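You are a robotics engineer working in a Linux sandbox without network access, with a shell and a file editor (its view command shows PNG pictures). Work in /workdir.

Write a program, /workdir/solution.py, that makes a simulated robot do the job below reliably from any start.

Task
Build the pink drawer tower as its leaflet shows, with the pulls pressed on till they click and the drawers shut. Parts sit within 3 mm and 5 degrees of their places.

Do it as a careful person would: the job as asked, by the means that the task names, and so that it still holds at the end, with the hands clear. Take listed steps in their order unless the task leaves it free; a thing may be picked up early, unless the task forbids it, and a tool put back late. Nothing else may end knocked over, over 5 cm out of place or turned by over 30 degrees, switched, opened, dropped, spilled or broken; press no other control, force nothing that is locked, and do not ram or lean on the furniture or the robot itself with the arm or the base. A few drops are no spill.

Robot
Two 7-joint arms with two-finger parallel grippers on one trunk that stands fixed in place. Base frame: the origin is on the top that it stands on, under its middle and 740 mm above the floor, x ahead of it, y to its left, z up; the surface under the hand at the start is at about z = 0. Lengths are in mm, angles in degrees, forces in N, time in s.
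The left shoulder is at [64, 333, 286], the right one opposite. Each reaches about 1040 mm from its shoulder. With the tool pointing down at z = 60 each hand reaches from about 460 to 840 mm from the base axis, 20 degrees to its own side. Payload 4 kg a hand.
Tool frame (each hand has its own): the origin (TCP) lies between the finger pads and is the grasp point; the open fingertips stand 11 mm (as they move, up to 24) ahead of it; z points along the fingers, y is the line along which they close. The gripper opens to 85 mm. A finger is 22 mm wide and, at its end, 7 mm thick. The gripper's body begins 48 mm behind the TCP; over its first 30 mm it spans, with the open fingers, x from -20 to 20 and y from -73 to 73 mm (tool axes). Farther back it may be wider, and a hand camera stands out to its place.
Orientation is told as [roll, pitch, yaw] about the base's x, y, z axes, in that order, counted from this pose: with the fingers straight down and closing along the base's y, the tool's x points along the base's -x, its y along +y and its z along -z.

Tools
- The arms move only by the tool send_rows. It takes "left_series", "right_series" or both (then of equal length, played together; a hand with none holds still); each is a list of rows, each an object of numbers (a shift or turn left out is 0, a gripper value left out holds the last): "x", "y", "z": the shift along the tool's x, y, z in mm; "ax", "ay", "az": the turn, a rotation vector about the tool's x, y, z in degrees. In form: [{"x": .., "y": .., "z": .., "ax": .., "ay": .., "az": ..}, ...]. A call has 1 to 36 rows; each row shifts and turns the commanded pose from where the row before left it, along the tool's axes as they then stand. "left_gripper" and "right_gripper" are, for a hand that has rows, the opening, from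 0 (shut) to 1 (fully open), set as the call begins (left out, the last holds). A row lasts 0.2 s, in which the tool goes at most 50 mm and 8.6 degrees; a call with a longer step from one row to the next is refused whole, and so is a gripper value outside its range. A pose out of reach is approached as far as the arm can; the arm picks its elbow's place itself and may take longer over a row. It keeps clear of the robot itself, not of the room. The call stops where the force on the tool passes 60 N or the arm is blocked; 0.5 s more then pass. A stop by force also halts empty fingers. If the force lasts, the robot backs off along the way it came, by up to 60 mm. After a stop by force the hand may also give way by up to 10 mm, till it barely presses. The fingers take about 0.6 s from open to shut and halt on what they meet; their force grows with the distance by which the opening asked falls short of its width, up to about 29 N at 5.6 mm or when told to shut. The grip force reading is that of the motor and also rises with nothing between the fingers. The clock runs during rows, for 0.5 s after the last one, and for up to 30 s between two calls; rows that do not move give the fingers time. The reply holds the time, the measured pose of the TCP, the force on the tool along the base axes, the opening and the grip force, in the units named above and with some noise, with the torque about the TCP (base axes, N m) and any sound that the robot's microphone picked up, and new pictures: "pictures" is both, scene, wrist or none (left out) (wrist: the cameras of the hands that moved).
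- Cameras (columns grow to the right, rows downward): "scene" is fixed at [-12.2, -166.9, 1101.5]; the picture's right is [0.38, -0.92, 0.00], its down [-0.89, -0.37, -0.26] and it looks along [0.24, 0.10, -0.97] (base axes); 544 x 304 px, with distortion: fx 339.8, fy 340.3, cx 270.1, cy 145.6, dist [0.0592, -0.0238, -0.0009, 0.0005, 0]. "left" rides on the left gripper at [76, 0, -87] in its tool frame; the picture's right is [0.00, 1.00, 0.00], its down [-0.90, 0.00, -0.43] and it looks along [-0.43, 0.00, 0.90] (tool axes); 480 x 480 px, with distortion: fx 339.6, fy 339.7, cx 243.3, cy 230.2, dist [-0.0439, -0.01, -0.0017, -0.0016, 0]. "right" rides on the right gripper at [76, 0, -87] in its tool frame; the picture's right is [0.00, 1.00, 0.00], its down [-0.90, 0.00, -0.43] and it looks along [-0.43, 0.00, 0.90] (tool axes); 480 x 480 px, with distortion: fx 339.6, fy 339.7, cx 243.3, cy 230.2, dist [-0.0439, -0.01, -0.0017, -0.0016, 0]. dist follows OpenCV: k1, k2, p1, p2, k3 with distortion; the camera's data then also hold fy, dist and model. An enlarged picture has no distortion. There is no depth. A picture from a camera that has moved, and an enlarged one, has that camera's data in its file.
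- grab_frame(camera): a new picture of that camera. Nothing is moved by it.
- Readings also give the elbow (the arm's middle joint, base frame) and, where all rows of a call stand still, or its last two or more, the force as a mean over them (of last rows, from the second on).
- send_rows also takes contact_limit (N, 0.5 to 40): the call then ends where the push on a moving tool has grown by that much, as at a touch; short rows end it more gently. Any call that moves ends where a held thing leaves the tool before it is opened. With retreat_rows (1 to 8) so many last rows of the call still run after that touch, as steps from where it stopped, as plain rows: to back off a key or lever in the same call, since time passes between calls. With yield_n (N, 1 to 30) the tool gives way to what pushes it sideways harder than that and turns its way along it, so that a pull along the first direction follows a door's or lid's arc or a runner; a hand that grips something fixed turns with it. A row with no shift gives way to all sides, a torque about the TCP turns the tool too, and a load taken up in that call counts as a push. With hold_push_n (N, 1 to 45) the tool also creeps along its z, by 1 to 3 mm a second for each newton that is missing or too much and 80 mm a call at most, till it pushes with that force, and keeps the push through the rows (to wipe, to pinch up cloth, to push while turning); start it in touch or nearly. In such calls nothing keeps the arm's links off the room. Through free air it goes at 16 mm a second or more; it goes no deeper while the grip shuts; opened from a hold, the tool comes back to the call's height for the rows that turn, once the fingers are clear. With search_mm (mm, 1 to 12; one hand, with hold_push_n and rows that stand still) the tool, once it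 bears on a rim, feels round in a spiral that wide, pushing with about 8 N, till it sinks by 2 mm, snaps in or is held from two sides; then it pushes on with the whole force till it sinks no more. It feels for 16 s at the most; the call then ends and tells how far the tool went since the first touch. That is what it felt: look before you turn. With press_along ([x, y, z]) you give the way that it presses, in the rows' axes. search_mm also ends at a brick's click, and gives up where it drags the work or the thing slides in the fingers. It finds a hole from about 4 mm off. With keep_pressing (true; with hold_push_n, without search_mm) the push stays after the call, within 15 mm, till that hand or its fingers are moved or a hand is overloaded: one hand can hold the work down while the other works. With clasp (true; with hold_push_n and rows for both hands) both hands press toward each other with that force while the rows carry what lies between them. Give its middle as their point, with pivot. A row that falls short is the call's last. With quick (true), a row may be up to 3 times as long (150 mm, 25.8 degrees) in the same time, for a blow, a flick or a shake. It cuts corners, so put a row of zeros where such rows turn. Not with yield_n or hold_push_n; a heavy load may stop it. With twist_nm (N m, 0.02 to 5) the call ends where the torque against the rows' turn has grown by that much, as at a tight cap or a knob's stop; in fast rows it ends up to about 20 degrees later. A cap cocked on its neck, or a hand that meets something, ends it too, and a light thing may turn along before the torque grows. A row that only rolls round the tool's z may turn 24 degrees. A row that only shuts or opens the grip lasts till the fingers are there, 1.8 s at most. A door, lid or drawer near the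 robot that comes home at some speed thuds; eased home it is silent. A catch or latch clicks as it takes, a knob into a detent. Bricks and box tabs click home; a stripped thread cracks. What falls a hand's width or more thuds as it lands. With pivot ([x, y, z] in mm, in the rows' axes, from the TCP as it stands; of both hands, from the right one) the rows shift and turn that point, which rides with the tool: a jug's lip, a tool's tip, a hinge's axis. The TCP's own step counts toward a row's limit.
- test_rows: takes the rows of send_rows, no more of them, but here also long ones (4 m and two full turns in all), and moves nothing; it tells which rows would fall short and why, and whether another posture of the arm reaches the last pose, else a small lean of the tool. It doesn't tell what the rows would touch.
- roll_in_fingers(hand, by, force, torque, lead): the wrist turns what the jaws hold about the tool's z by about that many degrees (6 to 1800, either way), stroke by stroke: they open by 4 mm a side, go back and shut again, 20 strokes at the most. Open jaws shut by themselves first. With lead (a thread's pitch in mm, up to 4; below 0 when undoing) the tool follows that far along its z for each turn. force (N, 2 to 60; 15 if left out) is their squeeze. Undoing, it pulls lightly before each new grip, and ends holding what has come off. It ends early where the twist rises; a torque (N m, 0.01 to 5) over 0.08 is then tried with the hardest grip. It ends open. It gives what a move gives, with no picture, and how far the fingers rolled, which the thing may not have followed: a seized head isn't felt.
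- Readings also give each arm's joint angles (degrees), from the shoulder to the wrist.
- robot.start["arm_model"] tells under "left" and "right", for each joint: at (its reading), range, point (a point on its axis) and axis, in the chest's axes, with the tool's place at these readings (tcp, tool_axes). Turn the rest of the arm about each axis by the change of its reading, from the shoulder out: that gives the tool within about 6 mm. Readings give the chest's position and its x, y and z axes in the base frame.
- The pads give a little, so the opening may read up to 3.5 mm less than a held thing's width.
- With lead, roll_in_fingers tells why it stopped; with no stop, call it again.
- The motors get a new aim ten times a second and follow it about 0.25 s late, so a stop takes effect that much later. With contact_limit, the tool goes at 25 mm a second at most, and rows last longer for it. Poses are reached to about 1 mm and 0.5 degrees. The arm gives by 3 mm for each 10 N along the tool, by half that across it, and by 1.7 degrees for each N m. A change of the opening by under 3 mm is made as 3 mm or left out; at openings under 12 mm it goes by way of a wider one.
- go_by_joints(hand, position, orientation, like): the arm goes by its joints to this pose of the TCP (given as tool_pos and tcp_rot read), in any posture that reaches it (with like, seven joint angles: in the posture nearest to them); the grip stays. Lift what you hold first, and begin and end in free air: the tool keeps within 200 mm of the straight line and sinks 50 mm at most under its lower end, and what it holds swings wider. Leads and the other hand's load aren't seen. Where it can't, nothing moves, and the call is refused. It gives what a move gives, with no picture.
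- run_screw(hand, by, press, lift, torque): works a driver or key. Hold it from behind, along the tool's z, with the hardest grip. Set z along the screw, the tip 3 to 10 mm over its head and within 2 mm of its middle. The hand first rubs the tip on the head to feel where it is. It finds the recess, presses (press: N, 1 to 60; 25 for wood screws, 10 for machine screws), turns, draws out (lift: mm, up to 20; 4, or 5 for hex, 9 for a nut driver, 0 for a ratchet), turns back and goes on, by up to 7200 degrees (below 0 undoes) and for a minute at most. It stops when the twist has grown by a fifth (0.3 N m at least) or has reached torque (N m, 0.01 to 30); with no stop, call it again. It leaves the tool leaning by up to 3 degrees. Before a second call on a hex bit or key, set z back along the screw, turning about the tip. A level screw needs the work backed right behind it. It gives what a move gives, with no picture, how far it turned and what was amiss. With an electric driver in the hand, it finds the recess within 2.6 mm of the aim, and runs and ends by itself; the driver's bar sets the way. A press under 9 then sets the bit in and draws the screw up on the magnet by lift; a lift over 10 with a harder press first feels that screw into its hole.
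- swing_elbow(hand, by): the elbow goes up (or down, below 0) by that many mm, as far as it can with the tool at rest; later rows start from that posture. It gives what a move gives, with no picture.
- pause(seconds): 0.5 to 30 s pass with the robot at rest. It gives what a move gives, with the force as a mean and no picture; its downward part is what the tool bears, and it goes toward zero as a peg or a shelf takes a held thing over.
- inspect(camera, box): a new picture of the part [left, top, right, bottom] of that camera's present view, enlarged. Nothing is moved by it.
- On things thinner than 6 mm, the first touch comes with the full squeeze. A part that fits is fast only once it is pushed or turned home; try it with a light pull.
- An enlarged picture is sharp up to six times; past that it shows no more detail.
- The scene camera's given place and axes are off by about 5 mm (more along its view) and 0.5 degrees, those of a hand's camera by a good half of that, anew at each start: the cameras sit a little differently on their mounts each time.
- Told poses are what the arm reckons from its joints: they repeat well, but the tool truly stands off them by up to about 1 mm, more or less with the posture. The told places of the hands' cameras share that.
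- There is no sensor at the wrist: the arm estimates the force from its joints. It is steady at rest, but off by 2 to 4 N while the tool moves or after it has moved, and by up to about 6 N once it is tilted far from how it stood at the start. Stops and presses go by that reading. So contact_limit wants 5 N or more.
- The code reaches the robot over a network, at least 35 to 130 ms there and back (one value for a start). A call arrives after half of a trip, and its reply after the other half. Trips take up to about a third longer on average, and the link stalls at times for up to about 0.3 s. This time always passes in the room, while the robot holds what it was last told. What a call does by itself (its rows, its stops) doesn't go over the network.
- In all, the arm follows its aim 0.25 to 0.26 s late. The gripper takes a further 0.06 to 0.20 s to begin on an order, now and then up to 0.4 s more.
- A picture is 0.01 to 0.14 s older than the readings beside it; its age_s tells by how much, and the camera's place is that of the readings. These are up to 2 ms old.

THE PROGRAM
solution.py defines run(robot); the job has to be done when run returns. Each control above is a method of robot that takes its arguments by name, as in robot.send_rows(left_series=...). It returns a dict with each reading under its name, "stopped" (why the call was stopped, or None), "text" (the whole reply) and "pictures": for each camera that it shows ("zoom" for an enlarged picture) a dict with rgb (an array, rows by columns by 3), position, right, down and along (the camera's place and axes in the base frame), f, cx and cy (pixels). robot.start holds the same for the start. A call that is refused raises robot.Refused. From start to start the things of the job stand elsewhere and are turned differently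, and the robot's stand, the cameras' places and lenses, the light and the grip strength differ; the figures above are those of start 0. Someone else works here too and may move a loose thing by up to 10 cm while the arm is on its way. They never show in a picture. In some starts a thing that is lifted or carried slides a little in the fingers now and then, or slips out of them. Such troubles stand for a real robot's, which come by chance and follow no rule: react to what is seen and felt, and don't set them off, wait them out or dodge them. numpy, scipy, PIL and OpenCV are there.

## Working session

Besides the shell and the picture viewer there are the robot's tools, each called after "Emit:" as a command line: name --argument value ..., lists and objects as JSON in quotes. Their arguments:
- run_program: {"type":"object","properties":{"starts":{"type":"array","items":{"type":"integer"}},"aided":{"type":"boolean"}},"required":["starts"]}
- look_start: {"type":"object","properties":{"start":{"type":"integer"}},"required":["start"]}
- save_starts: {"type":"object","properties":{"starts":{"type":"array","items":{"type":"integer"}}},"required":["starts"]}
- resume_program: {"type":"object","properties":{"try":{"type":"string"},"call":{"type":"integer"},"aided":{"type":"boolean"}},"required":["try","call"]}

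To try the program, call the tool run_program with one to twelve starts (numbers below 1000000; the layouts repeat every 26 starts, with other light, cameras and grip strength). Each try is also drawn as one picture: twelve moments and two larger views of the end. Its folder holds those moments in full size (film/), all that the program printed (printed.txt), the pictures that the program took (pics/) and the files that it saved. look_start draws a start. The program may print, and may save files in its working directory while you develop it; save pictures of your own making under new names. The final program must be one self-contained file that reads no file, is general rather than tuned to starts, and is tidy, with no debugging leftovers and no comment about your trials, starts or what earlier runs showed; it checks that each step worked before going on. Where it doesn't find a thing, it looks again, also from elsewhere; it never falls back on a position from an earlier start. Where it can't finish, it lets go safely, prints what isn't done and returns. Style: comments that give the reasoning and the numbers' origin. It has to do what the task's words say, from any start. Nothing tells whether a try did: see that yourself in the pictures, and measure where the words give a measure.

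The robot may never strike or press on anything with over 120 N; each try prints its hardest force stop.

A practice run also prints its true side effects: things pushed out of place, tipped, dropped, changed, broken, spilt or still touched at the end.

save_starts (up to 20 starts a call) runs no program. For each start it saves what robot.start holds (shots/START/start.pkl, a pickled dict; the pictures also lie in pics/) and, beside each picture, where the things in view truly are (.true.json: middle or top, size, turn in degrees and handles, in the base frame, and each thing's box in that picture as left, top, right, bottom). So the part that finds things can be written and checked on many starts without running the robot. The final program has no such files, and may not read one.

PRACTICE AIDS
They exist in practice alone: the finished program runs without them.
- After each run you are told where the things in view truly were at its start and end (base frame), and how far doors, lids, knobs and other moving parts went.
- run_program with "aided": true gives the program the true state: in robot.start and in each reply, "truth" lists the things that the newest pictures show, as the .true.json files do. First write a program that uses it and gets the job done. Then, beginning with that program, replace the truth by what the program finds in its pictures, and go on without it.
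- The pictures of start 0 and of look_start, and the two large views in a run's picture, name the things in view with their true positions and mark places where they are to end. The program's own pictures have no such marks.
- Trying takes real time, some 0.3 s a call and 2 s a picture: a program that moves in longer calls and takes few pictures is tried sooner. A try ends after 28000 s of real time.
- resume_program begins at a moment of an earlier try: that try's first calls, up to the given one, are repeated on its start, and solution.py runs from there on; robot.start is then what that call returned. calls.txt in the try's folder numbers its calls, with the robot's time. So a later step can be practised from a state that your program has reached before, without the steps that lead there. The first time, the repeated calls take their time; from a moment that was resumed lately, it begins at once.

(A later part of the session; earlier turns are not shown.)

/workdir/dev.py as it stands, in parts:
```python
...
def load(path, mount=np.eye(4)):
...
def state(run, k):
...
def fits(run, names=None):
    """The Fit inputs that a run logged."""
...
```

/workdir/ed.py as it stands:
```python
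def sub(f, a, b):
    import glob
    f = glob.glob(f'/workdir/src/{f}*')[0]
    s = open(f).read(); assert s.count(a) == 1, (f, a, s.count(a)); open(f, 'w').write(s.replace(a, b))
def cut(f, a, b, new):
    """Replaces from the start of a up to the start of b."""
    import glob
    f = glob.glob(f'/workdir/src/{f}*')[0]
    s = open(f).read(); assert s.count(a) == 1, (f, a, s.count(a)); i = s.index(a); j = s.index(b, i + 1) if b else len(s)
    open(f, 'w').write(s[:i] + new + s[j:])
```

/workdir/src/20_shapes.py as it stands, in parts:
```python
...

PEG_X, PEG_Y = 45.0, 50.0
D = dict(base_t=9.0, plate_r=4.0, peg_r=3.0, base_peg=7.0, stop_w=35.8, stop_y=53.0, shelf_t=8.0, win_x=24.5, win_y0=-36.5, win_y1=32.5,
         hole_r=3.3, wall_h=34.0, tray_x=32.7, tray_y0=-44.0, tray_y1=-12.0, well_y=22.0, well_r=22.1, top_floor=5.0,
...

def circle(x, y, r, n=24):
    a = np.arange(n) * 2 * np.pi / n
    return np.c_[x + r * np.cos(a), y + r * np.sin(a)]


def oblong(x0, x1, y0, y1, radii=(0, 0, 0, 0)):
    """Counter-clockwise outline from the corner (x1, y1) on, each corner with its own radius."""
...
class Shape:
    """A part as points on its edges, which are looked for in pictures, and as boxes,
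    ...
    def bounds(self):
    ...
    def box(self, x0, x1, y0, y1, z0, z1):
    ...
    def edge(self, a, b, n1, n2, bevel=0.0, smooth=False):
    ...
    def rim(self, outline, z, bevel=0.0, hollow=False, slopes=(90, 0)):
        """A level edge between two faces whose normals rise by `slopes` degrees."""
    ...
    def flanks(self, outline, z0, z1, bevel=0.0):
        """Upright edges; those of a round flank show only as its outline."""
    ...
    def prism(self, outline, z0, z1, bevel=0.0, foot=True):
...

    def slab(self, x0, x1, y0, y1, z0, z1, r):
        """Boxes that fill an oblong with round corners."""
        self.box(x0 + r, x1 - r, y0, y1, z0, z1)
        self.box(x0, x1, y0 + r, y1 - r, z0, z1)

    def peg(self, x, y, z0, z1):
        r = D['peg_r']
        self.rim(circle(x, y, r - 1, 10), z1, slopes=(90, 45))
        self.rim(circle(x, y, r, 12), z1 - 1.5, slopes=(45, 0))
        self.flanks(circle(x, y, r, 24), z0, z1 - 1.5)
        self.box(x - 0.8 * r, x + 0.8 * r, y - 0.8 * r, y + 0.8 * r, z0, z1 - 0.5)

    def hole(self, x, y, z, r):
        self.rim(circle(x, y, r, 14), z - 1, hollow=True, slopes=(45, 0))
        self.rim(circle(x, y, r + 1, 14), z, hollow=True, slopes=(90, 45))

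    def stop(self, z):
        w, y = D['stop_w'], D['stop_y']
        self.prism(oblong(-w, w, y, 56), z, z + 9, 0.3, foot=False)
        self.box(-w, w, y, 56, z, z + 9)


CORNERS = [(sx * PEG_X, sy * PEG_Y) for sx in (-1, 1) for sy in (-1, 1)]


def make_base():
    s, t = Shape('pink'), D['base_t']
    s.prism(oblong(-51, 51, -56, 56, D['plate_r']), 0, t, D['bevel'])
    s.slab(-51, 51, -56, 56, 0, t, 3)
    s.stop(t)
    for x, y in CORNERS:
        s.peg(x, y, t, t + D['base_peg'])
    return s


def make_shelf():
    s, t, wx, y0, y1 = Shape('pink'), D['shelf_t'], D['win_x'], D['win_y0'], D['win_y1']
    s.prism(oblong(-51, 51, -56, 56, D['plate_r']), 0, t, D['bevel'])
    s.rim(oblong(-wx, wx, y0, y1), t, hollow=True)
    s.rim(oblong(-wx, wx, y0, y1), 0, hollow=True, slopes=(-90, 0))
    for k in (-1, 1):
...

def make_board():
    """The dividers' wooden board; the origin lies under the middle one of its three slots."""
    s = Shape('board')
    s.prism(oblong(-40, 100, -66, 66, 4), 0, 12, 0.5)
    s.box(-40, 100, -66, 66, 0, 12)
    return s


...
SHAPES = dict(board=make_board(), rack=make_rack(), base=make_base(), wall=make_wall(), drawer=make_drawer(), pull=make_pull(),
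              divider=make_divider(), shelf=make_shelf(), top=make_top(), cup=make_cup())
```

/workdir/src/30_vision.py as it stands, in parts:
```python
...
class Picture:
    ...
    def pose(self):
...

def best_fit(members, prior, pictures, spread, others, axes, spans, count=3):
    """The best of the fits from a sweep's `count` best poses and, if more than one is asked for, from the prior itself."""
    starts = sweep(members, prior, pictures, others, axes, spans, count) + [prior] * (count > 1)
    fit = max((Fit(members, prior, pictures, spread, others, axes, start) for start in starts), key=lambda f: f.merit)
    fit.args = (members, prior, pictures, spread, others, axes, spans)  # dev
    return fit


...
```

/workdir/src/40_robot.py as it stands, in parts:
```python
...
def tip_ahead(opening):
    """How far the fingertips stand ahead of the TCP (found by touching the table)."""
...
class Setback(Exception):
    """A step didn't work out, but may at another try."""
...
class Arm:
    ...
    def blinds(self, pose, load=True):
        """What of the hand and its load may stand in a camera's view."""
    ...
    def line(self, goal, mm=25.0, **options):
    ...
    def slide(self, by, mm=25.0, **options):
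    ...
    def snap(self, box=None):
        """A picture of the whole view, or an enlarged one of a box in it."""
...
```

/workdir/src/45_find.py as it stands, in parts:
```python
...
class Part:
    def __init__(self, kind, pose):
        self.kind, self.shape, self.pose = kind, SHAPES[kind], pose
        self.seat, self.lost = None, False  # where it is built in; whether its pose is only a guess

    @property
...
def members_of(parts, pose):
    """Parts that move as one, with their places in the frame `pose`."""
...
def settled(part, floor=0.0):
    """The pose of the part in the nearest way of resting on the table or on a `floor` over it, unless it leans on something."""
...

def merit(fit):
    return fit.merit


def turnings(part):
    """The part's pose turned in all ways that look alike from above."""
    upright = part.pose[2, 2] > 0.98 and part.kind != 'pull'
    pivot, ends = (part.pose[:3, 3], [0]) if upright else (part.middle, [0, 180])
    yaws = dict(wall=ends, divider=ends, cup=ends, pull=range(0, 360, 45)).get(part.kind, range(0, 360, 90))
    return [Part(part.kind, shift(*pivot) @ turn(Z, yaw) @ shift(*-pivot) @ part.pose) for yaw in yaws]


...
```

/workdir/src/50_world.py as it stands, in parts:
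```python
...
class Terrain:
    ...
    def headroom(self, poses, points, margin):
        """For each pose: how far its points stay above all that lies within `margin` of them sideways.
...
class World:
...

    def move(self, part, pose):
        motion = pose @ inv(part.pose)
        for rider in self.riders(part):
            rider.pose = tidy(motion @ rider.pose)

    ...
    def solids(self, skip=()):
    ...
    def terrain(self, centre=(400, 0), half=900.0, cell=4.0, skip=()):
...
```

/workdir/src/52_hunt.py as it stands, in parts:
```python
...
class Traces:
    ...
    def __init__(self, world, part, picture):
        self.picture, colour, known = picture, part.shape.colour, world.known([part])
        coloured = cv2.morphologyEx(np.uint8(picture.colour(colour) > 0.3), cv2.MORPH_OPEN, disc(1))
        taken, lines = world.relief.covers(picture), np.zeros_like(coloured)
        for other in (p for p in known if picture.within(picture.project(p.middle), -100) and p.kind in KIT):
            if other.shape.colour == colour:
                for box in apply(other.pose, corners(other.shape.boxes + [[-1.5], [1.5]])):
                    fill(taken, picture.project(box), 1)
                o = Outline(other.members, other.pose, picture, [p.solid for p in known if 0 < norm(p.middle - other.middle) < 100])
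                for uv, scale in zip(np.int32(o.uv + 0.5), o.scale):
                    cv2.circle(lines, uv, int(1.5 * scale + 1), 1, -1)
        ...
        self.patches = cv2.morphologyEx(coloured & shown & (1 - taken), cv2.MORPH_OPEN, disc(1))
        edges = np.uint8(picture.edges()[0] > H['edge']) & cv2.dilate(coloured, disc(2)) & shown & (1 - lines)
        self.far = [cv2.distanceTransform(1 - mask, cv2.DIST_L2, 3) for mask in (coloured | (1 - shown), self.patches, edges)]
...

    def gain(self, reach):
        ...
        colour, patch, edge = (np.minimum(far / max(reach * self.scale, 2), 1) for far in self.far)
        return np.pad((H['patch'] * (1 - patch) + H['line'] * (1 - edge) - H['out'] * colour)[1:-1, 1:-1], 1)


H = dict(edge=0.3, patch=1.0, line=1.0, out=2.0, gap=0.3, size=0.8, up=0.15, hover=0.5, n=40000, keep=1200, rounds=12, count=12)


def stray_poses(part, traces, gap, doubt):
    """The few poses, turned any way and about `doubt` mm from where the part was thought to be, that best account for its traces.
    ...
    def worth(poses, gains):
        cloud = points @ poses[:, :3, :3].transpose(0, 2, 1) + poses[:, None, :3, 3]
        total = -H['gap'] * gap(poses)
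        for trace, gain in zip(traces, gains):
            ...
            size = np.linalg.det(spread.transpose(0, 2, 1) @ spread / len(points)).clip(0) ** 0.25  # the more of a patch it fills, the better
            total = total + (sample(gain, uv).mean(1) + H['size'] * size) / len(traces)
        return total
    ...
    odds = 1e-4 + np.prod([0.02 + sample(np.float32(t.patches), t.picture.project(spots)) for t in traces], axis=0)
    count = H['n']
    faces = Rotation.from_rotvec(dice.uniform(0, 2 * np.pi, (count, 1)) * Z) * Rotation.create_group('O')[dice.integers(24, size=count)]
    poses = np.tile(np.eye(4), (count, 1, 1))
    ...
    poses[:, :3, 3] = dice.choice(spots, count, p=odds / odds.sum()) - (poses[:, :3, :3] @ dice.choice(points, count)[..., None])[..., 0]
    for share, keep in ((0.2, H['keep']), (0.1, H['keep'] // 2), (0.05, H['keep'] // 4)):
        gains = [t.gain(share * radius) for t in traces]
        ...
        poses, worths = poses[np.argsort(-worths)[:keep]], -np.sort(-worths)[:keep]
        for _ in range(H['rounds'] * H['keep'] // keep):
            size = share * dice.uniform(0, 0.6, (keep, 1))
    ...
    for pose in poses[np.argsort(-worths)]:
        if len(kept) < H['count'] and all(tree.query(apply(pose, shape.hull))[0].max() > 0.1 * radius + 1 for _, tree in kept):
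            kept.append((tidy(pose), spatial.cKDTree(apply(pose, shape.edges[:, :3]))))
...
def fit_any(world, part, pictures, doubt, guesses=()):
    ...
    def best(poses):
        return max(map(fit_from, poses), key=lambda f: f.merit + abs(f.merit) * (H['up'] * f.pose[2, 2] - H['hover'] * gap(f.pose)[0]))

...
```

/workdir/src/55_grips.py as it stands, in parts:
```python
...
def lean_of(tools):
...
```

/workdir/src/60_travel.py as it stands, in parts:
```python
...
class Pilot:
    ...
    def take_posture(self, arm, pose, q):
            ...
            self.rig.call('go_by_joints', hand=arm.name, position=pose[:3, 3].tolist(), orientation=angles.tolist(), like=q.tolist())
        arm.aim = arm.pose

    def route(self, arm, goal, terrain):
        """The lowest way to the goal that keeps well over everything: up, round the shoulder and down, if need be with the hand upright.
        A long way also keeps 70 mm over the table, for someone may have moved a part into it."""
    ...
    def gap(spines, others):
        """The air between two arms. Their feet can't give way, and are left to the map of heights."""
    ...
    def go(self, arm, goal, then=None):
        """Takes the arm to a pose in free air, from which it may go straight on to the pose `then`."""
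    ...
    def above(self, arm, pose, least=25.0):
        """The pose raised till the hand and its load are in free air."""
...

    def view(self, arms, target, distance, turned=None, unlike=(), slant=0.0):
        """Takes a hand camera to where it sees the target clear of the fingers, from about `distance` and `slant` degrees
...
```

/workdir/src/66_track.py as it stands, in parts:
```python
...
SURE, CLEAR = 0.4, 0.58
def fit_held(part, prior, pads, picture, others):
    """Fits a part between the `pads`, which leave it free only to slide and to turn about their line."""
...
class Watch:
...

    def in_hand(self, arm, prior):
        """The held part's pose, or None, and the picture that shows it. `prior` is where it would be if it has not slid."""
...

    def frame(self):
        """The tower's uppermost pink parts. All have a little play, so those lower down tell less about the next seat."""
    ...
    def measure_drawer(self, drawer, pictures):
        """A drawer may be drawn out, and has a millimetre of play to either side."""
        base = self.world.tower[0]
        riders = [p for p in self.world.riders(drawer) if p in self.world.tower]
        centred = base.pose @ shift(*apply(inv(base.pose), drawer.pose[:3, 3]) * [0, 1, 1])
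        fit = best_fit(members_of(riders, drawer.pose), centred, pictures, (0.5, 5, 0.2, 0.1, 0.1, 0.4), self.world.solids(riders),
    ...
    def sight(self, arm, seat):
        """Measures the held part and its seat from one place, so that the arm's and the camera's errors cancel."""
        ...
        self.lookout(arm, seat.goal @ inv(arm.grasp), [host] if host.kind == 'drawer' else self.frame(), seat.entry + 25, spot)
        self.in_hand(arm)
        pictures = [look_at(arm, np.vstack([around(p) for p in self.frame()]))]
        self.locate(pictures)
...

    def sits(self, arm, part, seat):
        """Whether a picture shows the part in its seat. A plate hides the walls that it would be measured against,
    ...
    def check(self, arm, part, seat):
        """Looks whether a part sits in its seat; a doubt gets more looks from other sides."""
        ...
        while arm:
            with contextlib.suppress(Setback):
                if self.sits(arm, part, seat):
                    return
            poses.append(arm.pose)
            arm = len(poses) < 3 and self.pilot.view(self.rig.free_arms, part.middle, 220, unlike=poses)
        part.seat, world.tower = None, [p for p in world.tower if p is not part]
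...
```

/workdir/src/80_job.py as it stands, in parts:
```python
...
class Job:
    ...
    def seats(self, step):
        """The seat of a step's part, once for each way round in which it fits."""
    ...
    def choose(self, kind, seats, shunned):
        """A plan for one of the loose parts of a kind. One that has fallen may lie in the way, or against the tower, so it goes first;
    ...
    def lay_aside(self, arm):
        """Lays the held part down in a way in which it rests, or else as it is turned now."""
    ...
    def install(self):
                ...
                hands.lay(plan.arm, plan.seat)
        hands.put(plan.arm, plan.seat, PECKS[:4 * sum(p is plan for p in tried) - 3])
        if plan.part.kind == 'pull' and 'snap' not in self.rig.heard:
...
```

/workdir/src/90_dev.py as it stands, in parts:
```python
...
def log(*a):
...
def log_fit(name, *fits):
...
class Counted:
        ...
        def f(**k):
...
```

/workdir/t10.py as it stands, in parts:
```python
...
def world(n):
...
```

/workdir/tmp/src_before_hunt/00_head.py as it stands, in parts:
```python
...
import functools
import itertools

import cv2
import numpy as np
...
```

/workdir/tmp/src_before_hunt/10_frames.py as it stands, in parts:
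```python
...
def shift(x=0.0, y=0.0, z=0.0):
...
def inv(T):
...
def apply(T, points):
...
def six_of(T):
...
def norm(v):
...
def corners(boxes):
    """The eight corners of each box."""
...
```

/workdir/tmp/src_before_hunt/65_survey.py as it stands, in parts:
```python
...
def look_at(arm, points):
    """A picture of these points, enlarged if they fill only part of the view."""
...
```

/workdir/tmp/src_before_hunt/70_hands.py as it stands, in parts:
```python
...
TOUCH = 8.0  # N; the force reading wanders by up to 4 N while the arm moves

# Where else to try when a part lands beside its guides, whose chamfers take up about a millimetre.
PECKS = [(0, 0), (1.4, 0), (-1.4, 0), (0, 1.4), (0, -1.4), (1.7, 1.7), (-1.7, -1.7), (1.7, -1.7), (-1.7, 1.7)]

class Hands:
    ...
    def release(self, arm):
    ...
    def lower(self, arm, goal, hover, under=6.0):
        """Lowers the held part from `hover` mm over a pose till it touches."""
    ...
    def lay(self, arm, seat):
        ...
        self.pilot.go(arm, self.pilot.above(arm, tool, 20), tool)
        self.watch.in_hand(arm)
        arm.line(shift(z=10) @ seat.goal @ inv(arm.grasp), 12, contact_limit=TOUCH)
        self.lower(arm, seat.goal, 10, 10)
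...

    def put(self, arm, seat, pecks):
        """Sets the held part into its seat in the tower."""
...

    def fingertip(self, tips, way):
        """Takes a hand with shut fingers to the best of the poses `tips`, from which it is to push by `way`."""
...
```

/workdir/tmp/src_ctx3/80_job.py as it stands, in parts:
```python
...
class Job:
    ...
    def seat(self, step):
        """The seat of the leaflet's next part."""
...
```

```bash
cd /workdir && cat > /tmp/e1.py <<'EOF'
from ed import *
cut('66', "    def in_hand(self, arm, prior):", "    def frame(self):", '''    def in_hand(self, arm):
        """The held part's pose in the hand as a picture shows it, or as it was if it can't be made out."""
        part, prior = arm.held, arm.pose @ arm.grasp
        picture = look_at(arm, apply(prior, corners(part.shape.bounds[None] + [[-10], [10]])[0]))
        picture.blinds = arm.blinds(arm.pose, load=False)
        fit = fit_held(part, prior, arm.pose @ shift(z=tip_ahead(arm.width) - 8), picture, self.world.solids())
        log_fit('hand_' + part.kind, fit)  # dev
        log('    slid', np.round(six_of(shift(z=8 - tip_ahead(arm.width)) @ inv(arm.pose) @ fit.pose @ inv(prior) @ arm.pose @ shift(z=tip_ahead(arm.width) - 8)), 2))  # dev
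        return inv(arm.pose) @ fit.pose if fit.match > 0.25 else arm.grasp

''')
sub('66', "        self.in_hand(arm)\n", "        arm.grasp = self.in_hand(arm)\n")
sub('66', "    def sits(self, arm, part, seat):", '''    def realign(self, arm, seat):
        """Measures the seat again from where the held part has landed beside it; so near, all errors are the same for both."""
        host = seat.host
        group = self.world.built_in(host) if host.kind == 'drawer' else self.frame()
        fit = best_fit(members_of(group, host.pose), host.pose, [arm.snap()], (2, 2, 0.5, 0.1, 0.1, 0.5), self.world.solids(group),
                       seat.goal @ shift(z=seat.entry), {0: (3, 1), 1: (3, 1)})
        log_fit('realign', fit)  # dev
        log('    NOTE realign', np.round(seat.miss(fit.pose @ seat.place), 1), round(fit.match, 2), round(fit.seen))  # dev
        if fit.match > SURE and fit.seen > 60:
            self.world.move(host, fit.pose)

    def sits(self, arm, part, seat):''')
sub('66', '''        base = self.world.tower[0]
        riders = [p for p in self.world.riders(drawer) if p in self.world.tower]
''', '''        base, riders = self.world.tower[0], self.world.built_in(drawer)
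''')
sub('50', "    def move(self, part, pose):", '''    def built_in(self, part):
        """The same without a part that has yet to pass its check."""
        return [p for p in self.riders(part) if p in self.tower]

    def move(self, part, pose):''')
sub('70', "        self.watch.in_hand(arm)\n", "        arm.grasp = self.watch.in_hand(arm)\n")
sub('70', '''# Where else to try when a part lands beside its guides, whose chamfers take up about a millimetre.
PECKS = [(0, 0), (1.4, 0),''', '''# A part that has come down to this height over its seat is well within its guides, and a pull's stem is in its hole.
GUIDED = dict(wall=3, drawer=6, pull=6, divider=12, shelf=4, top=4, cup=5)

# Where to try when a part lands beside its guides, whose chamfers take up about a millimetre. Each miss is measured,
# so the second try has the same aim.
PECKS = [(0, 0), (0, 0), (1.4, 0),''')
cut('70', "    def put(self, arm, seat, pecks):", "    def fingertip(", '''    def landing(self, arm, seat):
        """By how much a part that has been lowered misses its seat. The arm's reading is the finer measure,
        but a part that lands on one corner turns in the pads at less force than the arm can feel."""
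        grasp = self.watch.in_hand(arm)
        felt, seen = (seat.miss(arm.pose @ g) for g in (arm.grasp, grasp))
        if seen[2] < -3.5:  # it can't have sunk into the tower
            return felt
        arm.grasp = grasp
        return seen if norm(seen - felt) > 2.5 else felt

    def put(self, arm, seat, pecks):
        """Sets the held part into its seat in the tower."""
        kind, hover = arm.held.kind, seat.entry + 3
        self.watch.sight(arm, seat)
        # On the way down a pull has to clear the drawer's rim, and a drawer the stop behind it.
        out = shift(y=-6.0 * (kind == 'drawer'))
        tool = shift(z=hover) @ seat.goal @ out @ shift(y=-2.5 * (kind == 'pull')) @ inv(arm.grasp)
        self.pilot.go(arm, self.pilot.above(arm, tool, 12), shift(z=-hover) @ tool)
        if arm.line(tool, 6, contact_limit=TOUCH):
            raise Setback(f'something is in the way of the {kind}')
        self.rig.heard = ''
        for x, y in pecks:
            goal = seat.goal @ out @ shift(x, y)
            arm.line(shift(z=hover) @ goal @ inv(arm.grasp))
            self.lower(arm, goal, hover)
            miss = self.landing(arm, seat)
            if not -3.5 < miss[2] < hover - 1 or norm(miss[3:]) > 6:
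                raise Setback(f'the {kind} has turned in the fingers, or does not rest where it should')
            if miss[2] < GUIDED[kind] and (norm(miss[3:]) < 3 or kind == 'divider'):
                break
            self.watch.realign(arm, seat)
            arm.slide((hover - miss[2]) * Z)
        else:
            raise Setback(f'the {kind} does not go in')
        if kind == 'drawer':
            arm.slide(0.7 * Z)
            arm.slide((0.5 - seat.miss(arm.pose @ arm.grasp)[1]) * seat.goal[:3, 1], 2, contact_limit=TOUCH)
        self.release(arm)

''')
sub('80', "PECKS[:4 * sum(p is plan for p in tried) - 3]", "PECKS[:4 * sum(p is plan for p in tried) - 2]")
sub('80', '''            arm.aim = arm.pose
            if world.terrain(arm.aim[:3, 3], 360, 2.0).headroom(arm.aim, arm.points, 6)[0] < arm.air:
                arm.line(self.pilot.above(arm, arm.aim, 10), 8)
''', '''            self.pilot.rise(arm)
''')
sub('60', "    def view(self, arms,", '''    def rise(self, arm):
        """Lifts a hand into free air from wherever it has come to stand."""
        arm.aim = arm.pose
        if self.world.terrain(arm.aim[:3, 3], 360, 2.0).headroom(arm.aim, arm.points, 6)[0] < arm.air:
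            arm.line(self.above(arm, arm.aim, 10), 8)

    def view(self, arms,''')
sub('80', '''                with contextlib.suppress(Setback):
                    if arm.held:
                        self.lay_aside(arm)
''', '''                with contextlib.suppress(Setback):
                    self.pilot.rise(arm)
                    if arm.held:
                        self.lay_aside(arm)
''')
EOF
python3 /tmp/e1.py 2>&1 || PYTHONPATH=/workdir python3 /tmp/e1.py; ./build.sh && cat > t38.py <<'EOF'
import sys, time
from dev import *
S.log = lambda *a: None
run = '028_start152'
job = state(run, 16); w = job.world
r = fits(run, 'any_pull')[-1]
part = [p for p in w.loose if p.kind == 'pull'][0]; part.pose = r.pose; part.pose = S.settled(part)
print(part.middle, part.pose)
t = time.time()
plan = job.choose('pull', job.seats(15), [])
print(plan.arm.name, plan.width, plan.cost, plan.seat.host, S.lean_of(plan.part.pose @ plan.grip), time.time() - t)
EOF
python3 t38.py
```

```text
[ 355.54 -448.7    13.  ] [[  -0.     -0.85    0.53  351.03]
 [   0.     -0.53   -0.85 -450.37]
 [   1.      0.      0.     13.  ]
 [   0.      0.      0.      1.  ]]
left 21.0 17.1210539124455 None 52.50000000000001 43.60060453414917
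```

```bash
cd /workdir && python3 - <<'EOF'
import pickle, solution as S
pickle.dump({k: (s.edges, s.boxes, s.core) for k, s in S.SHAPES.items()}, open('/tmp/shapes_before.pkl', 'wb'))
EOF
cat > /tmp/e2.py <<'EOF'
from ed import *
cut('20', "D = dict(base_t", "def circle(", '''CORNERS = [(sx * PEG_X, sy * PEG_Y) for sx in (-1, 1) for sy in (-1, 1)]


''')
sub('20', "PEG_X, PEG_Y = 45.0, 50.0\n", "PEG_X, PEG_Y = 45.0, 50.0  # where the pegs and holes of the plates are\n")
cut('20', "    def slab(self", "def make_board():", '''    def slab(self, x0, x1, y0, y1, z0, z1, r):
        """Boxes that fill an oblong with round corners."""
        self.box(x0 + r, x1 - r, y0, y1, z0, z1)
        self.box(x0, x1, y0 + r, y1 - r, z0, z1)

    def peg(self, x, y, z0, z1):
        """A peg 6 mm thick with a chamfered end."""
        self.rim(circle(x, y, 2, 10), z1, slopes=(90, 45))
        self.rim(circle(x, y, 3, 12), z1 - 1.5, slopes=(45, 0))
        self.flanks(circle(x, y, 3), z0, z1 - 1.5)
        self.box(x - 2.4, x + 2.4, y - 2.4, y + 2.4, z0, z1 - 0.5)

    def hole(self, x, y, z, r=3.3):
        self.rim(circle(x, y, r, 14), z - 1, hollow=True, slopes=(45, 0))
        self.rim(circle(x, y, r + 1, 14), z, hollow=True, slopes=(90, 45))

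    def stop(self, z):
        """The ledge at a plate's back, against which a drawer shuts."""
        self.prism(oblong(-35.8, 35.8, 53, 56), z, z + 9, 0.3, foot=False)
        self.box(-35.8, 35.8, 53, 56, z, z + 9)


def make_plate(thickness):
    s = Shape('pink')
    s.prism(oblong(-51, 51, -56, 56, 4), 0, thickness, 0.5)
    return s


def make_base():
    s = make_plate(9)
    s.slab(-51, 51, -56, 56, 0, 9, 3)
    s.stop(9)
    for x, y in CORNERS:
        s.peg(x, y, 9, 16)
    return s


def make_shelf():
    s, (side, front, back) = make_plate(8), (24.5, -36.5, 32.5)  # its window
    s.rim(oblong(-side, side, front, back), 8, hollow=True)
    s.rim(oblong(-side, side, front, back), 0, hollow=True, slopes=(-90, 0))
    for k in (-1, 1):
        s.box(k * side, k * 51, -53, 53, 0, 8)
    s.box(-48, 48, -56, front, 0, 8)
    s.box(-48, 48, back, 56, 0, 8)
    s.stop(8)
    for x, y in CORNERS:
        s.hole(x, y, 8)
    return s


def make_top():
    s, (side, front, back), (well, r) = make_plate(16), (32.7, -44, -12), (22, 22.1)  # its tray, and its well for the cup
    s.rim(oblong(-side, side, front, back), 16, hollow=True)
    s.rim(circle(0, well, r, 48), 16, hollow=True)
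    s.slab(-51, 51, -56, 56, 0, 5, 3)
    for y0, y1 in ((-56, front), (back, well - r), (well + r, 56)):
        s.box(-48, 48, y0, y1, 0, 16)
    for k in (-1, 1):
        s.box(k * side, k * 51, -53, 53, 0, 16)
        s.box(k * r, k * side, back, 53, 0, 16)
    for x, y in CORNERS:
        s.hole(x, y, 16)
    return s


def make_wall():
    s = Shape('pink')
    s.prism(oblong(-6, 6, -56, 56), 0, 34, 0.5)
    s.box(-6, 6, -56, 56, 0, 34)
    for k in (-1, 1):
        s.peg(0, k * PEG_Y, 34, 49)
        s.edge((-6, k * 44, 34), (6, k * 44, 34), Z, Z + 0.1 * Y)  # the seam of the post under the peg
    return s


def make_drawer():
    s, x, y, thick = Shape('white'), 38, 54, 2.8
    s.prism(oblong(-x, x, -y, y, 3.6), 0, 30, 0.85)
    s.rim(oblong(thick - x, x - thick, thick - y, y - thick, 3.6 - thick), 30, 0.3, hollow=True)
    s.slab(-x, x, -y, y, 0, 4, 2)
    for k in (-1, 1):
        s.box(k * x, k * (x - thick), 2 - y, y - 2, 0, 30)
        s.box(2 - x, x - 2, k * y, k * (y - thick), 0, 30)
    s.prism(oblong(-9, 9, -65, 1 - y), 0, 14, 0.5)  # the lug for the pull
    s.box(-9, 9, -65, -y, 0, 14)
    s.hole(0, -60, 14, 2.6)
    return s


def make_divider():
    s = Shape('yellow')
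    s.prism(oblong(-34.5, 34.5, -1.3, 1.3), 0.7, 25, 0.2)
    s.box(-34.5, 34.5, -1.3, 1.3, 0, 25)
    return s


def make_pull():
    """The origin is where the stem leaves the underside."""
    s, x, front, back, height, r = Shape('teal', 1.0), 13, -15.5, 5.5, 10.5, 8.1
    s.prism(oblong(-x, x, front, back, (0, 0, r, r)), 0, height, 0.75)
    s.box(-x, x, front + r / 2, back, 0, height)
    s.box(r / 2 - x, x - r / 2, front + 0.6, back, 0, height)
    s.flanks(circle(0, 0, 2.5), -7.8, 0)
    s.rim(circle(0, 0, 2.5, 12), -8, 0.5, slopes=(-90, 0))
    s.box(-1.7, 1.7, -1.7, 1.7, -8.5, 0)
    return s


def make_cup():
    s, r, height = Shape('teal'), 21, 48
    s.prism(circle(0, 0, r, 48), 0, height, 0.5)
    s.rim(circle(0, 0, r - 2.5, 48), height, 0.5, hollow=True)
    for a in np.radians((20, 45, 70)):
        s.box(-r * np.cos(a), r * np.cos(a), -r * np.sin(a), r * np.sin(a), 0, height - 1)
    return s


''')
# 52_hunt
cut('52', "H = dict(edge", "def stray_poses", "")
sub('52', "> H['edge'])", "> 0.3)")
sub('52', "(H['patch'] * (1 - patch) + H['line'] * (1 - edge) - H['out'] * colour)", "(2 - patch - edge - 2 * colour)")
sub('52', "-H['gap'] * gap", "-0.3 * gap")
sub('52', "H['size'] * size", "0.8 * size")
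sub('52', "    count = H['n']\n", "    count = 40000\n")
sub('52', "((0.2, H['keep']), (0.1, H['keep'] // 2), (0.05, H['keep'] // 4))", "((0.2, 1200), (0.1, 600), (0.05, 300))")
sub('52', "range(H['rounds'] * H['keep'] // keep)", "range(14400 // keep)")
sub('52', "len(kept) < H['count']", "len(kept) < 12")
sub('52', "(H['up'] * f.pose[2, 2] - H['hover'] * gap(f.pose)[0])", "(0.15 * f.pose[2, 2] - 0.5 * gap(f.pose)[0])")
# merit, match
cut('45', "def merit(fit):", "def turnings", "")
sub('30', "def best_fit(members", '''merit = operator.attrgetter('merit')


def best_fit(members''')
sub('30', "for start in starts), key=lambda f: f.merit)", "for start in starts), key=merit)")
sub('00', "import itertools\n", "import itertools\nimport operator\n")
sub('45', "        self.seat, self.lost = None, False  # where it is built in; whether its pose is only a guess\n",
 "        self.seat = None  # where it is built in\n        self.lost = False  # whether its pose is only a guess\n        self.match = 0.0  # the share of its edges that the search for it found\n")
EOF
PYTHONPATH=/workdir python3 /tmp/e2.py && ./build.sh && python3 - <<'EOF'
import pickle, numpy as np, solution as S
old = pickle.load(open('/tmp/shapes_before.pkl', 'rb'))
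for k, s in S.SHAPES.items(): print(k, np.allclose(old[k][0], s.edges), np.allclose(old[k][1], s.boxes), np.allclose(old[k][2], s.core))
EOF
cat src/[0-8]*.py | grep -v '# dev$' > /tmp/final.py; python3 - <<'EOF'
import re, ast
s = open('/tmp/final.py').read()
tree = ast.parse(s)
names = [n.name for n in ast.walk(tree) if isinstance(n, (ast.FunctionDef, ast.ClassDef))] + [t.id for n in tree.body if isinstance(n, ast.Assign) for t in n.targets if isinstance(t, ast.Name)]
print([n for n in names if len(re.findall(r'\b' + n + r'\b', s)) < 2])
L = s.splitlines(); print(len(L), [sum(len(l) > w for l in L) for w in (100, 110, 120, 130, 140)])
EOF
python3 -m pyflakes /tmp/final.py 2>&1 | head; python3 -m black --version; python3 -m pycodestyle --version
```

```text
board True True True
rack True True True
base True True True
wall True True True
drawer True True True
pull True True True
divider True True True
shelf True True True
top True True True
cup True True True
['tilt_of']
2670 [346, 223, 123, 51, 15]
python3.13: No module named pyflakes
python3.13: No module named black
python3.13: No module named pycodestyle
```

Emit:
run_program --starts '[162,158,173,178,181,176]'

```text
start 162: the program ran to its end; ended at 1475 s after 733 calls; force stops 0; side effects: none; picture: runs/029_start162/film.png
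truly, at the start (base frame, mm): tower base middle [330.0, -60.0, 9.0], turned -90.0 degrees; side wall middle [200.0, 83.0, 33.0], turned -96.0 degrees; side wall middle [204.0, 123.0, 33.0], turned -96.0 degrees; tower drawer middle [203.0, -201.0, 15.0], turned 60.0 degrees; drawer divider middle [406.0, -319.0, 17.0], turned -83.0 degrees; tower shelf middle [410.0, 94.0, 9.0], turned -85.0 degrees; side wall middle [208.0, 163.0, 33.0], turned -96.0 degrees; side wall middle [212.0, 203.0, 33.0], turned -96.0 degrees; tower drawer middle [171.0, -35.0, 15.0], turned -92.0 degrees; drawer divider middle [450.0, -313.0, 17.0], turned -83.0 degrees; tower shelf middle [432.0, 342.0, 9.0], turned 0.0 degrees; side wall middle [216.0, 243.0, 33.0], turned -96.0 degrees; side wall middle [220.0, 282.0, 33.0], turned -96.0 degrees; tower drawer middle [426.0, -200.0, 15.0], turned -93.0 degrees; drawer divider middle [494.0, -308.0, 17.0], turned -83.0 degrees; tower top middle [466.0, -76.0, 8.0], turned 100.0 degrees
truly, at the end (base frame, mm): tower base middle [331.0, -59.0, 9.0], turned -90.0 degrees; side wall middle [331.0, -14.0, 34.0], turned 90.0 degrees; side wall middle [331.0, -104.0, 34.0], turned 90.0 degrees; tower drawer middle [324.0, -59.0, 66.0], turned -90.0 degrees; tower shelf middle [331.0, -59.0, 52.0], turned -90.0 degrees; side wall middle [331.0, -14.0, 76.0], turned 90.0 degrees; side wall middle [331.0, -104.0, 76.0], turned 90.0 degrees; tower drawer middle [324.0, -59.0, 24.0], turned -90.0 degrees; tower shelf middle [331.0, -59.0, 94.0], turned -90.0 degrees; side wall middle [330.0, -14.0, 118.0], turned 90.0 degrees; side wall middle [330.0, -104.0, 118.0], turned 90.0 degrees; tower drawer middle [324.0, -59.0, 108.0], turned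 -90.0 degrees; tower top middle [330.0, -59.0, 135.0], turned -90.0 degrees; brush cup middle [352.0, -59.0, 156.0], turned 33.0 degrees; drawer pull middle [264.0, -59.0, 109.0], turned -89.0 degrees; drawer pull middle [264.0, -58.0, 67.0], turned -91.0 degrees

start 158: the program ran to its end; ended at 2042 s after 940 calls; force stops 0; side effects: none; picture: runs/029_start158/film.png
truly, at the start (base frame, mm): tower base middle [285.0, -65.0, 9.0], turned -149.0 degrees; side wall middle [304.0, 53.0, 33.0], turned -82.0 degrees; side wall middle [299.0, 92.0, 33.0], turned -82.0 degrees; tower drawer middle [289.0, -199.0, 15.0], turned -90.0 degrees; drawer divider middle [411.0, -324.0, 17.0], turned -90.0 degrees; tower shelf middle [469.0, 104.0, 9.0], turned 89.0 degrees; side wall middle [294.0, 132.0, 33.0], turned -82.0 degrees; side wall middle [288.0, 172.0, 33.0], turned -82.0 degrees; tower drawer middle [305.0, -297.0, 15.0], turned -89.0 degrees; drawer divider middle [455.0, -324.0, 17.0], turned -90.0 degrees; tower shelf middle [531.0, 272.0, 9.0], turned -98.0 degrees; side wall middle [283.0, 211.0, 33.0], turned -82.0 degrees; side wall middle [278.0, 251.0, 33.0], turned -82.0 degrees; tower drawer middle [440.0, -186.0, 15.0], turned -164.0 degrees; drawer divider middle [499.0, -324.0, 17.0], turned -90.0 degrees; tower top middle [463.0, -36.0, 8.0], turned -100.0 degrees
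truly, at the end (base frame, mm): tower base middle [286.0, -66.0, 9.0], turned -149.0 degrees; side wall middle [325.0, -43.0, 34.0], turned 31.0 degrees; side wall middle [248.0, -90.0, 34.0], turned 31.0 degrees; tower shelf middle [287.0, -66.0, 52.0], turned -149.0 degrees; side wall middle [325.0, -43.0, 76.0], turned 31.0 degrees; side wall middle [248.0, -89.0, 76.0], turned 31.0 degrees; tower shelf middle [287.0, -66.0, 94.0], turned -149.0 degrees; side wall middle [325.0, -43.0, 118.0], turned 31.0 degrees; side wall middle [248.0, -89.0, 118.0], turned -149.0 degrees; tower top middle [286.0, -66.0, 135.0], turned -149.0 degrees; brush cup middle [298.0, -85.0, 156.0], turned 13.0 degrees; drawer pull middle [253.0, -10.0, 67.0], turned -149.0 degrees; drawer pull middle [253.0, -8.0, 25.0], turned -148.0 degrees; drawer pull middle [253.0, -9.0, 109.0], turned -149.0 degrees

start 173: the program ran to its end; ended at 2754 s after 1147 calls; force stops 0; side effects: none; picture: runs/029_start173/film.png
truly, at the start (base frame, mm): tower base middle [207.0, -31.0, 9.0], turned 45.0 degrees; side wall middle [229.0, 79.0, 33.0], turned -91.0 degrees; side wall middle [230.0, 119.0, 33.0], turned -91.0 degrees; tower drawer middle [155.0, -184.0, 15.0], turned -103.0 degrees; drawer divider middle [363.0, -325.0, 17.0], turned -91.0 degrees; tower shelf middle [391.0, 130.0, 9.0], turned -100.0 degrees; side wall middle [231.0, 159.0, 33.0], turned -91.0 degrees; side wall middle [231.0, 199.0, 33.0], turned -91.0 degrees; tower drawer middle [233.0, -295.0, 15.0], turned -88.0 degrees; drawer divider middle [407.0, -325.0, 17.0], turned -91.0 degrees; tower shelf middle [461.0, 293.0, 9.0], turned 24.0 degrees; side wall middle [232.0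, 239.0, 33.0], turned -91.0 degrees; side wall middle [233.0, 279.0, 33.0], turned -91.0 degrees; tower drawer middle [375.0, -213.0, 15.0], turned -81.0 degrees; drawer divider middle [451.0, -326.0, 17.0], turned -91.0 degrees; tower top middle [385.0, -89.0, 8.0], turned -89.0 degrees
truly, at the end (base frame, mm): tower base middle [207.0, -29.0, 9.0], turned 45.0 degrees; side wall middle [175.0, -61.0, 34.0], turned -135.0 degrees; side wall middle [238.0, 3.0, 34.0], turned -135.0 degrees; tower drawer middle [212.0, -34.0, 24.0], turned 46.0 degrees; tower shelf middle [206.0, -29.0, 52.0], turned 45.0 degrees; side wall middle [175.0, -61.0, 76.0], turned -135.0 degrees; side wall middle [238.0, 3.0, 76.0], turned -135.0 degrees; tower drawer middle [211.0, -33.0, 108.0], turned 45.0 degrees; tower shelf middle [206.0, -29.0, 94.0], turned 45.0 degrees; side wall middle [175.0, -61.0, 118.0], turned -135.0 degrees; side wall middle [238.0, 3.0, 118.0], turned -135.0 degrees; tower drawer middle [211.0, -35.0, 66.0], turned 45.0 degrees; tower top middle [207.0, -29.0, 135.0], turned 45.0 degrees; brush cup middle [191.0, -13.0, 156.0], turned -48.0 degrees; drawer pull middle [254.0, -77.0, 67.0], turned 44.0 degrees; drawer pull middle [254.0, -76.0, 25.0], turned 45.0 degrees

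start 178: the program ran to its end; ended at 1473 s after 701 calls; force stops 0; side effects: none; picture: runs/029_start178/film.png
truly, at the start (base frame, mm): tower base middle [288.0, -39.0, 9.0], turned -137.0 degrees; side wall middle [191.0, 85.0, 33.0], turned -99.0 degrees; side wall middle [197.0, 124.0, 33.0], turned -99.0 degrees; tower drawer middle [290.0, -177.0, 15.0], turned -82.0 degrees; drawer divider middle [411.0, -324.0, 17.0], turned -90.0 degrees; tower shelf middle [468.0, 108.0, 9.0], turned 96.0 degrees; side wall middle [203.0, 164.0, 33.0], turned -99.0 degrees; side wall middle [210.0, 203.0, 33.0], turned -99.0 degrees; tower drawer middle [205.0, -302.0, 15.0], turned 73.0 degrees; drawer divider middle [455.0, -324.0, 17.0], turned -90.0 degrees; tower shelf middle [414.0, 255.0, 9.0], turned -62.0 degrees; side wall middle [216.0, 243.0, 33.0], turned -99.0 degrees; side wall middle [222.0, 282.0, 33.0], turned -99.0 degrees; tower drawer middle [462.0, -168.0, 15.0], turned 8.0 degrees; drawer divider middle [499.0, -324.0, 17.0], turned -90.0 degrees; tower top middle [461.0, -27.0, 8.0], turned -81.0 degrees
truly, at the end (base frame, mm): tower base middle [288.0, -39.0, 9.0], turned -137.0 degrees; side wall middle [321.0, -8.0, 34.0], turned 43.0 degrees; side wall middle [256.0, -70.0, 34.0], turned 43.0 degrees; tower drawer middle [284.0, -33.0, 24.0], turned -137.0 degrees; tower shelf middle [288.0, -39.0, 52.0], turned -137.0 degrees; side wall middle [321.0, -8.0, 76.0], turned 43.0 degrees; side wall middle [256.0, -70.0, 76.0], turned 43.0 degrees; tower drawer middle [284.0, -33.0, 108.0], turned -137.0 degrees; tower shelf middle [289.0, -39.0, 94.0], turned -137.0 degrees; side wall middle [321.0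, -7.0, 118.0], turned 43.0 degrees; side wall middle [256.0, -69.0, 118.0], turned 43.0 degrees; tower drawer middle [284.0, -32.0, 66.0], turned -137.0 degrees; tower top middle [288.0, -38.0, 135.0], turned -137.0 degrees; brush cup middle [304.0, -54.0, 156.0], turned 126.0 degrees; drawer pull middle [243.0, 10.0, 25.0], turned -138.0 degrees; drawer pull middle [243.0, 11.0, 67.0], turned -136.0 degrees

start 181: the program ran to its end; ended at 1462 s after 714 calls; force stops 0; side effects: none; picture: runs/029_start181/film.png
truly, at the start (base frame, mm): tower base middle [333.0, 280.0, 9.0], turned 90.0 degrees; side wall middle [302.0, 417.0, 33.0], turned -53.0 degrees; side wall middle [278.0, 449.0, 33.0], turned -53.0 degrees; tower drawer middle [235.0, 63.0, 15.0], turned 76.0 degrees; drawer divider middle [405.0, -16.0, 17.0], turned -84.0 degrees; tower shelf middle [468.0, 413.0, 9.0], turned -169.0 degrees; side wall middle [254.0, 481.0, 33.0], turned -53.0 degrees; side wall middle [229.0, 513.0, 33.0], turned -53.0 degrees; tower drawer middle [177.0, -75.0, 15.0], turned 72.0 degrees; drawer divider middle [449.0, -11.0, 17.0], turned -84.0 degrees; tower shelf middle [477.0, 569.0, 9.0], turned 108.0 degrees; side wall middle [205.0, 544.0, 33.0], turned -53.0 degrees; tower drawer middle [446.0, 95.0, 15.0], turned -90.0 degrees; drawer divider middle [492.0, -6.0, 17.0], turned -84.0 degrees; tower top middle [473.0, 239.0, 8.0], turned -95.0 degrees; brush cup middle [171.0, 223.0, 24.0], turned 22.0 degrees
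truly, at the end (base frame, mm): tower base middle [334.0, 283.0, 9.0], turned 90.0 degrees; side wall middle [334.0, 238.0, 34.0], turned -91.0 degrees; side wall middle [335.0, 328.0, 34.0], turned -90.0 degrees; tower drawer middle [341.0, 283.0, 66.0], turned 90.0 degrees; tower shelf middle [334.0, 283.0, 52.0], turned 90.0 degrees; side wall middle [334.0, 238.0, 76.0], turned -91.0 degrees; side wall middle [335.0, 328.0, 76.0], turned -91.0 degrees; tower drawer middle [341.0, 283.0, 108.0], turned 89.0 degrees; tower shelf middle [334.0, 283.0, 94.0], turned 89.0 degrees; side wall middle [334.0, 238.0, 118.0], turned -91.0 degrees; side wall middle [335.0, 328.0, 118.0], turned -91.0 degrees; tower drawer middle [341.0, 283.0, 24.0], turned 89.0 degrees; tower top middle [335.0, 283.0, 135.0], turned 89.0 degrees; brush cup middle [312.0, 283.0, 156.0], turned 21.0 degrees; drawer pull middle [400.0, 282.0, 109.0], turned 90.0 degrees; cotton pad stack middle [285.0, -180.0, 15.0], turned -90.0 degrees

start 176: the program ran to its end; ended at 1603 s after 774 calls; force stops 0; side effects: none; picture: runs/029_start176/film.png
truly, at the start (base frame, mm): tower base middle [298.0, -46.0, 9.0], turned 98.0 degrees; side wall middle [223.0, 91.0, 33.0], turned -111.0 degrees; side wall middle [238.0, 128.0, 33.0], turned -111.0 degrees; tower drawer middle [294.0, -177.0, 15.0], turned -96.0 degrees; drawer divider middle [472.0, -341.0, 17.0], turned -96.0 degrees; tower shelf middle [456.0, 88.0, 9.0], turned -88.0 degrees; side wall middle [252.0, 165.0, 33.0], turned -111.0 degrees; side wall middle [267.0, 203.0, 33.0], turned -111.0 degrees; tower drawer middle [182.0, -299.0, 15.0], turned -89.0 degrees; drawer divider middle [516.0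, -346.0, 17.0], turned -96.0 degrees; tower shelf middle [454.0, 270.0, 9.0], turned 13.0 degrees; side wall middle [281.0, 240.0, 33.0], turned -111.0 degrees; side wall middle [296.0, 277.0, 33.0], turned -111.0 degrees; tower drawer middle [427.0, -208.0, 15.0], turned -11.0 degrees; drawer divider middle [560.0, -351.0, 17.0], turned -96.0 degrees; tower top middle [476.0, -50.0, 8.0], turned -93.0 degrees
truly, at the end (base frame, mm): tower base middle [297.0, -46.0, 9.0], turned 98.0 degrees; side wall middle [303.0, -91.0, 34.0], turned -82.0 degrees; side wall middle [290.0, -2.0, 34.0], turned -82.0 degrees; tower drawer middle [304.0, -45.0, 24.0], turned 99.0 degrees; tower shelf middle [296.0, -46.0, 52.0], turned 98.0 degrees; side wall middle [303.0, -91.0, 76.0], turned -82.0 degrees; side wall middle [290.0, -2.0, 76.0], turned -82.0 degrees; tower drawer middle [303.0, -46.0, 108.0], turned 98.0 degrees; tower shelf middle [296.0, -46.0, 94.0], turned 98.0 degrees; side wall middle [303.0, -91.0, 118.0], turned -82.0 degrees; side wall middle [290.0, -2.0, 118.0], turned -82.0 degrees; tower top middle [297.0, -46.0, 135.0], turned 98.0 degrees; brush cup middle [275.0, -50.0, 156.0], turned 10.0 degrees; drawer pull middle [362.0, -38.0, 67.0], turned 98.0 degrees; drawer pull middle [362.0, -38.0, 109.0], turned 99.0 degrees; drawer pull middle [363.0, -36.0, 25.0], turned 99.0 degrees
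```

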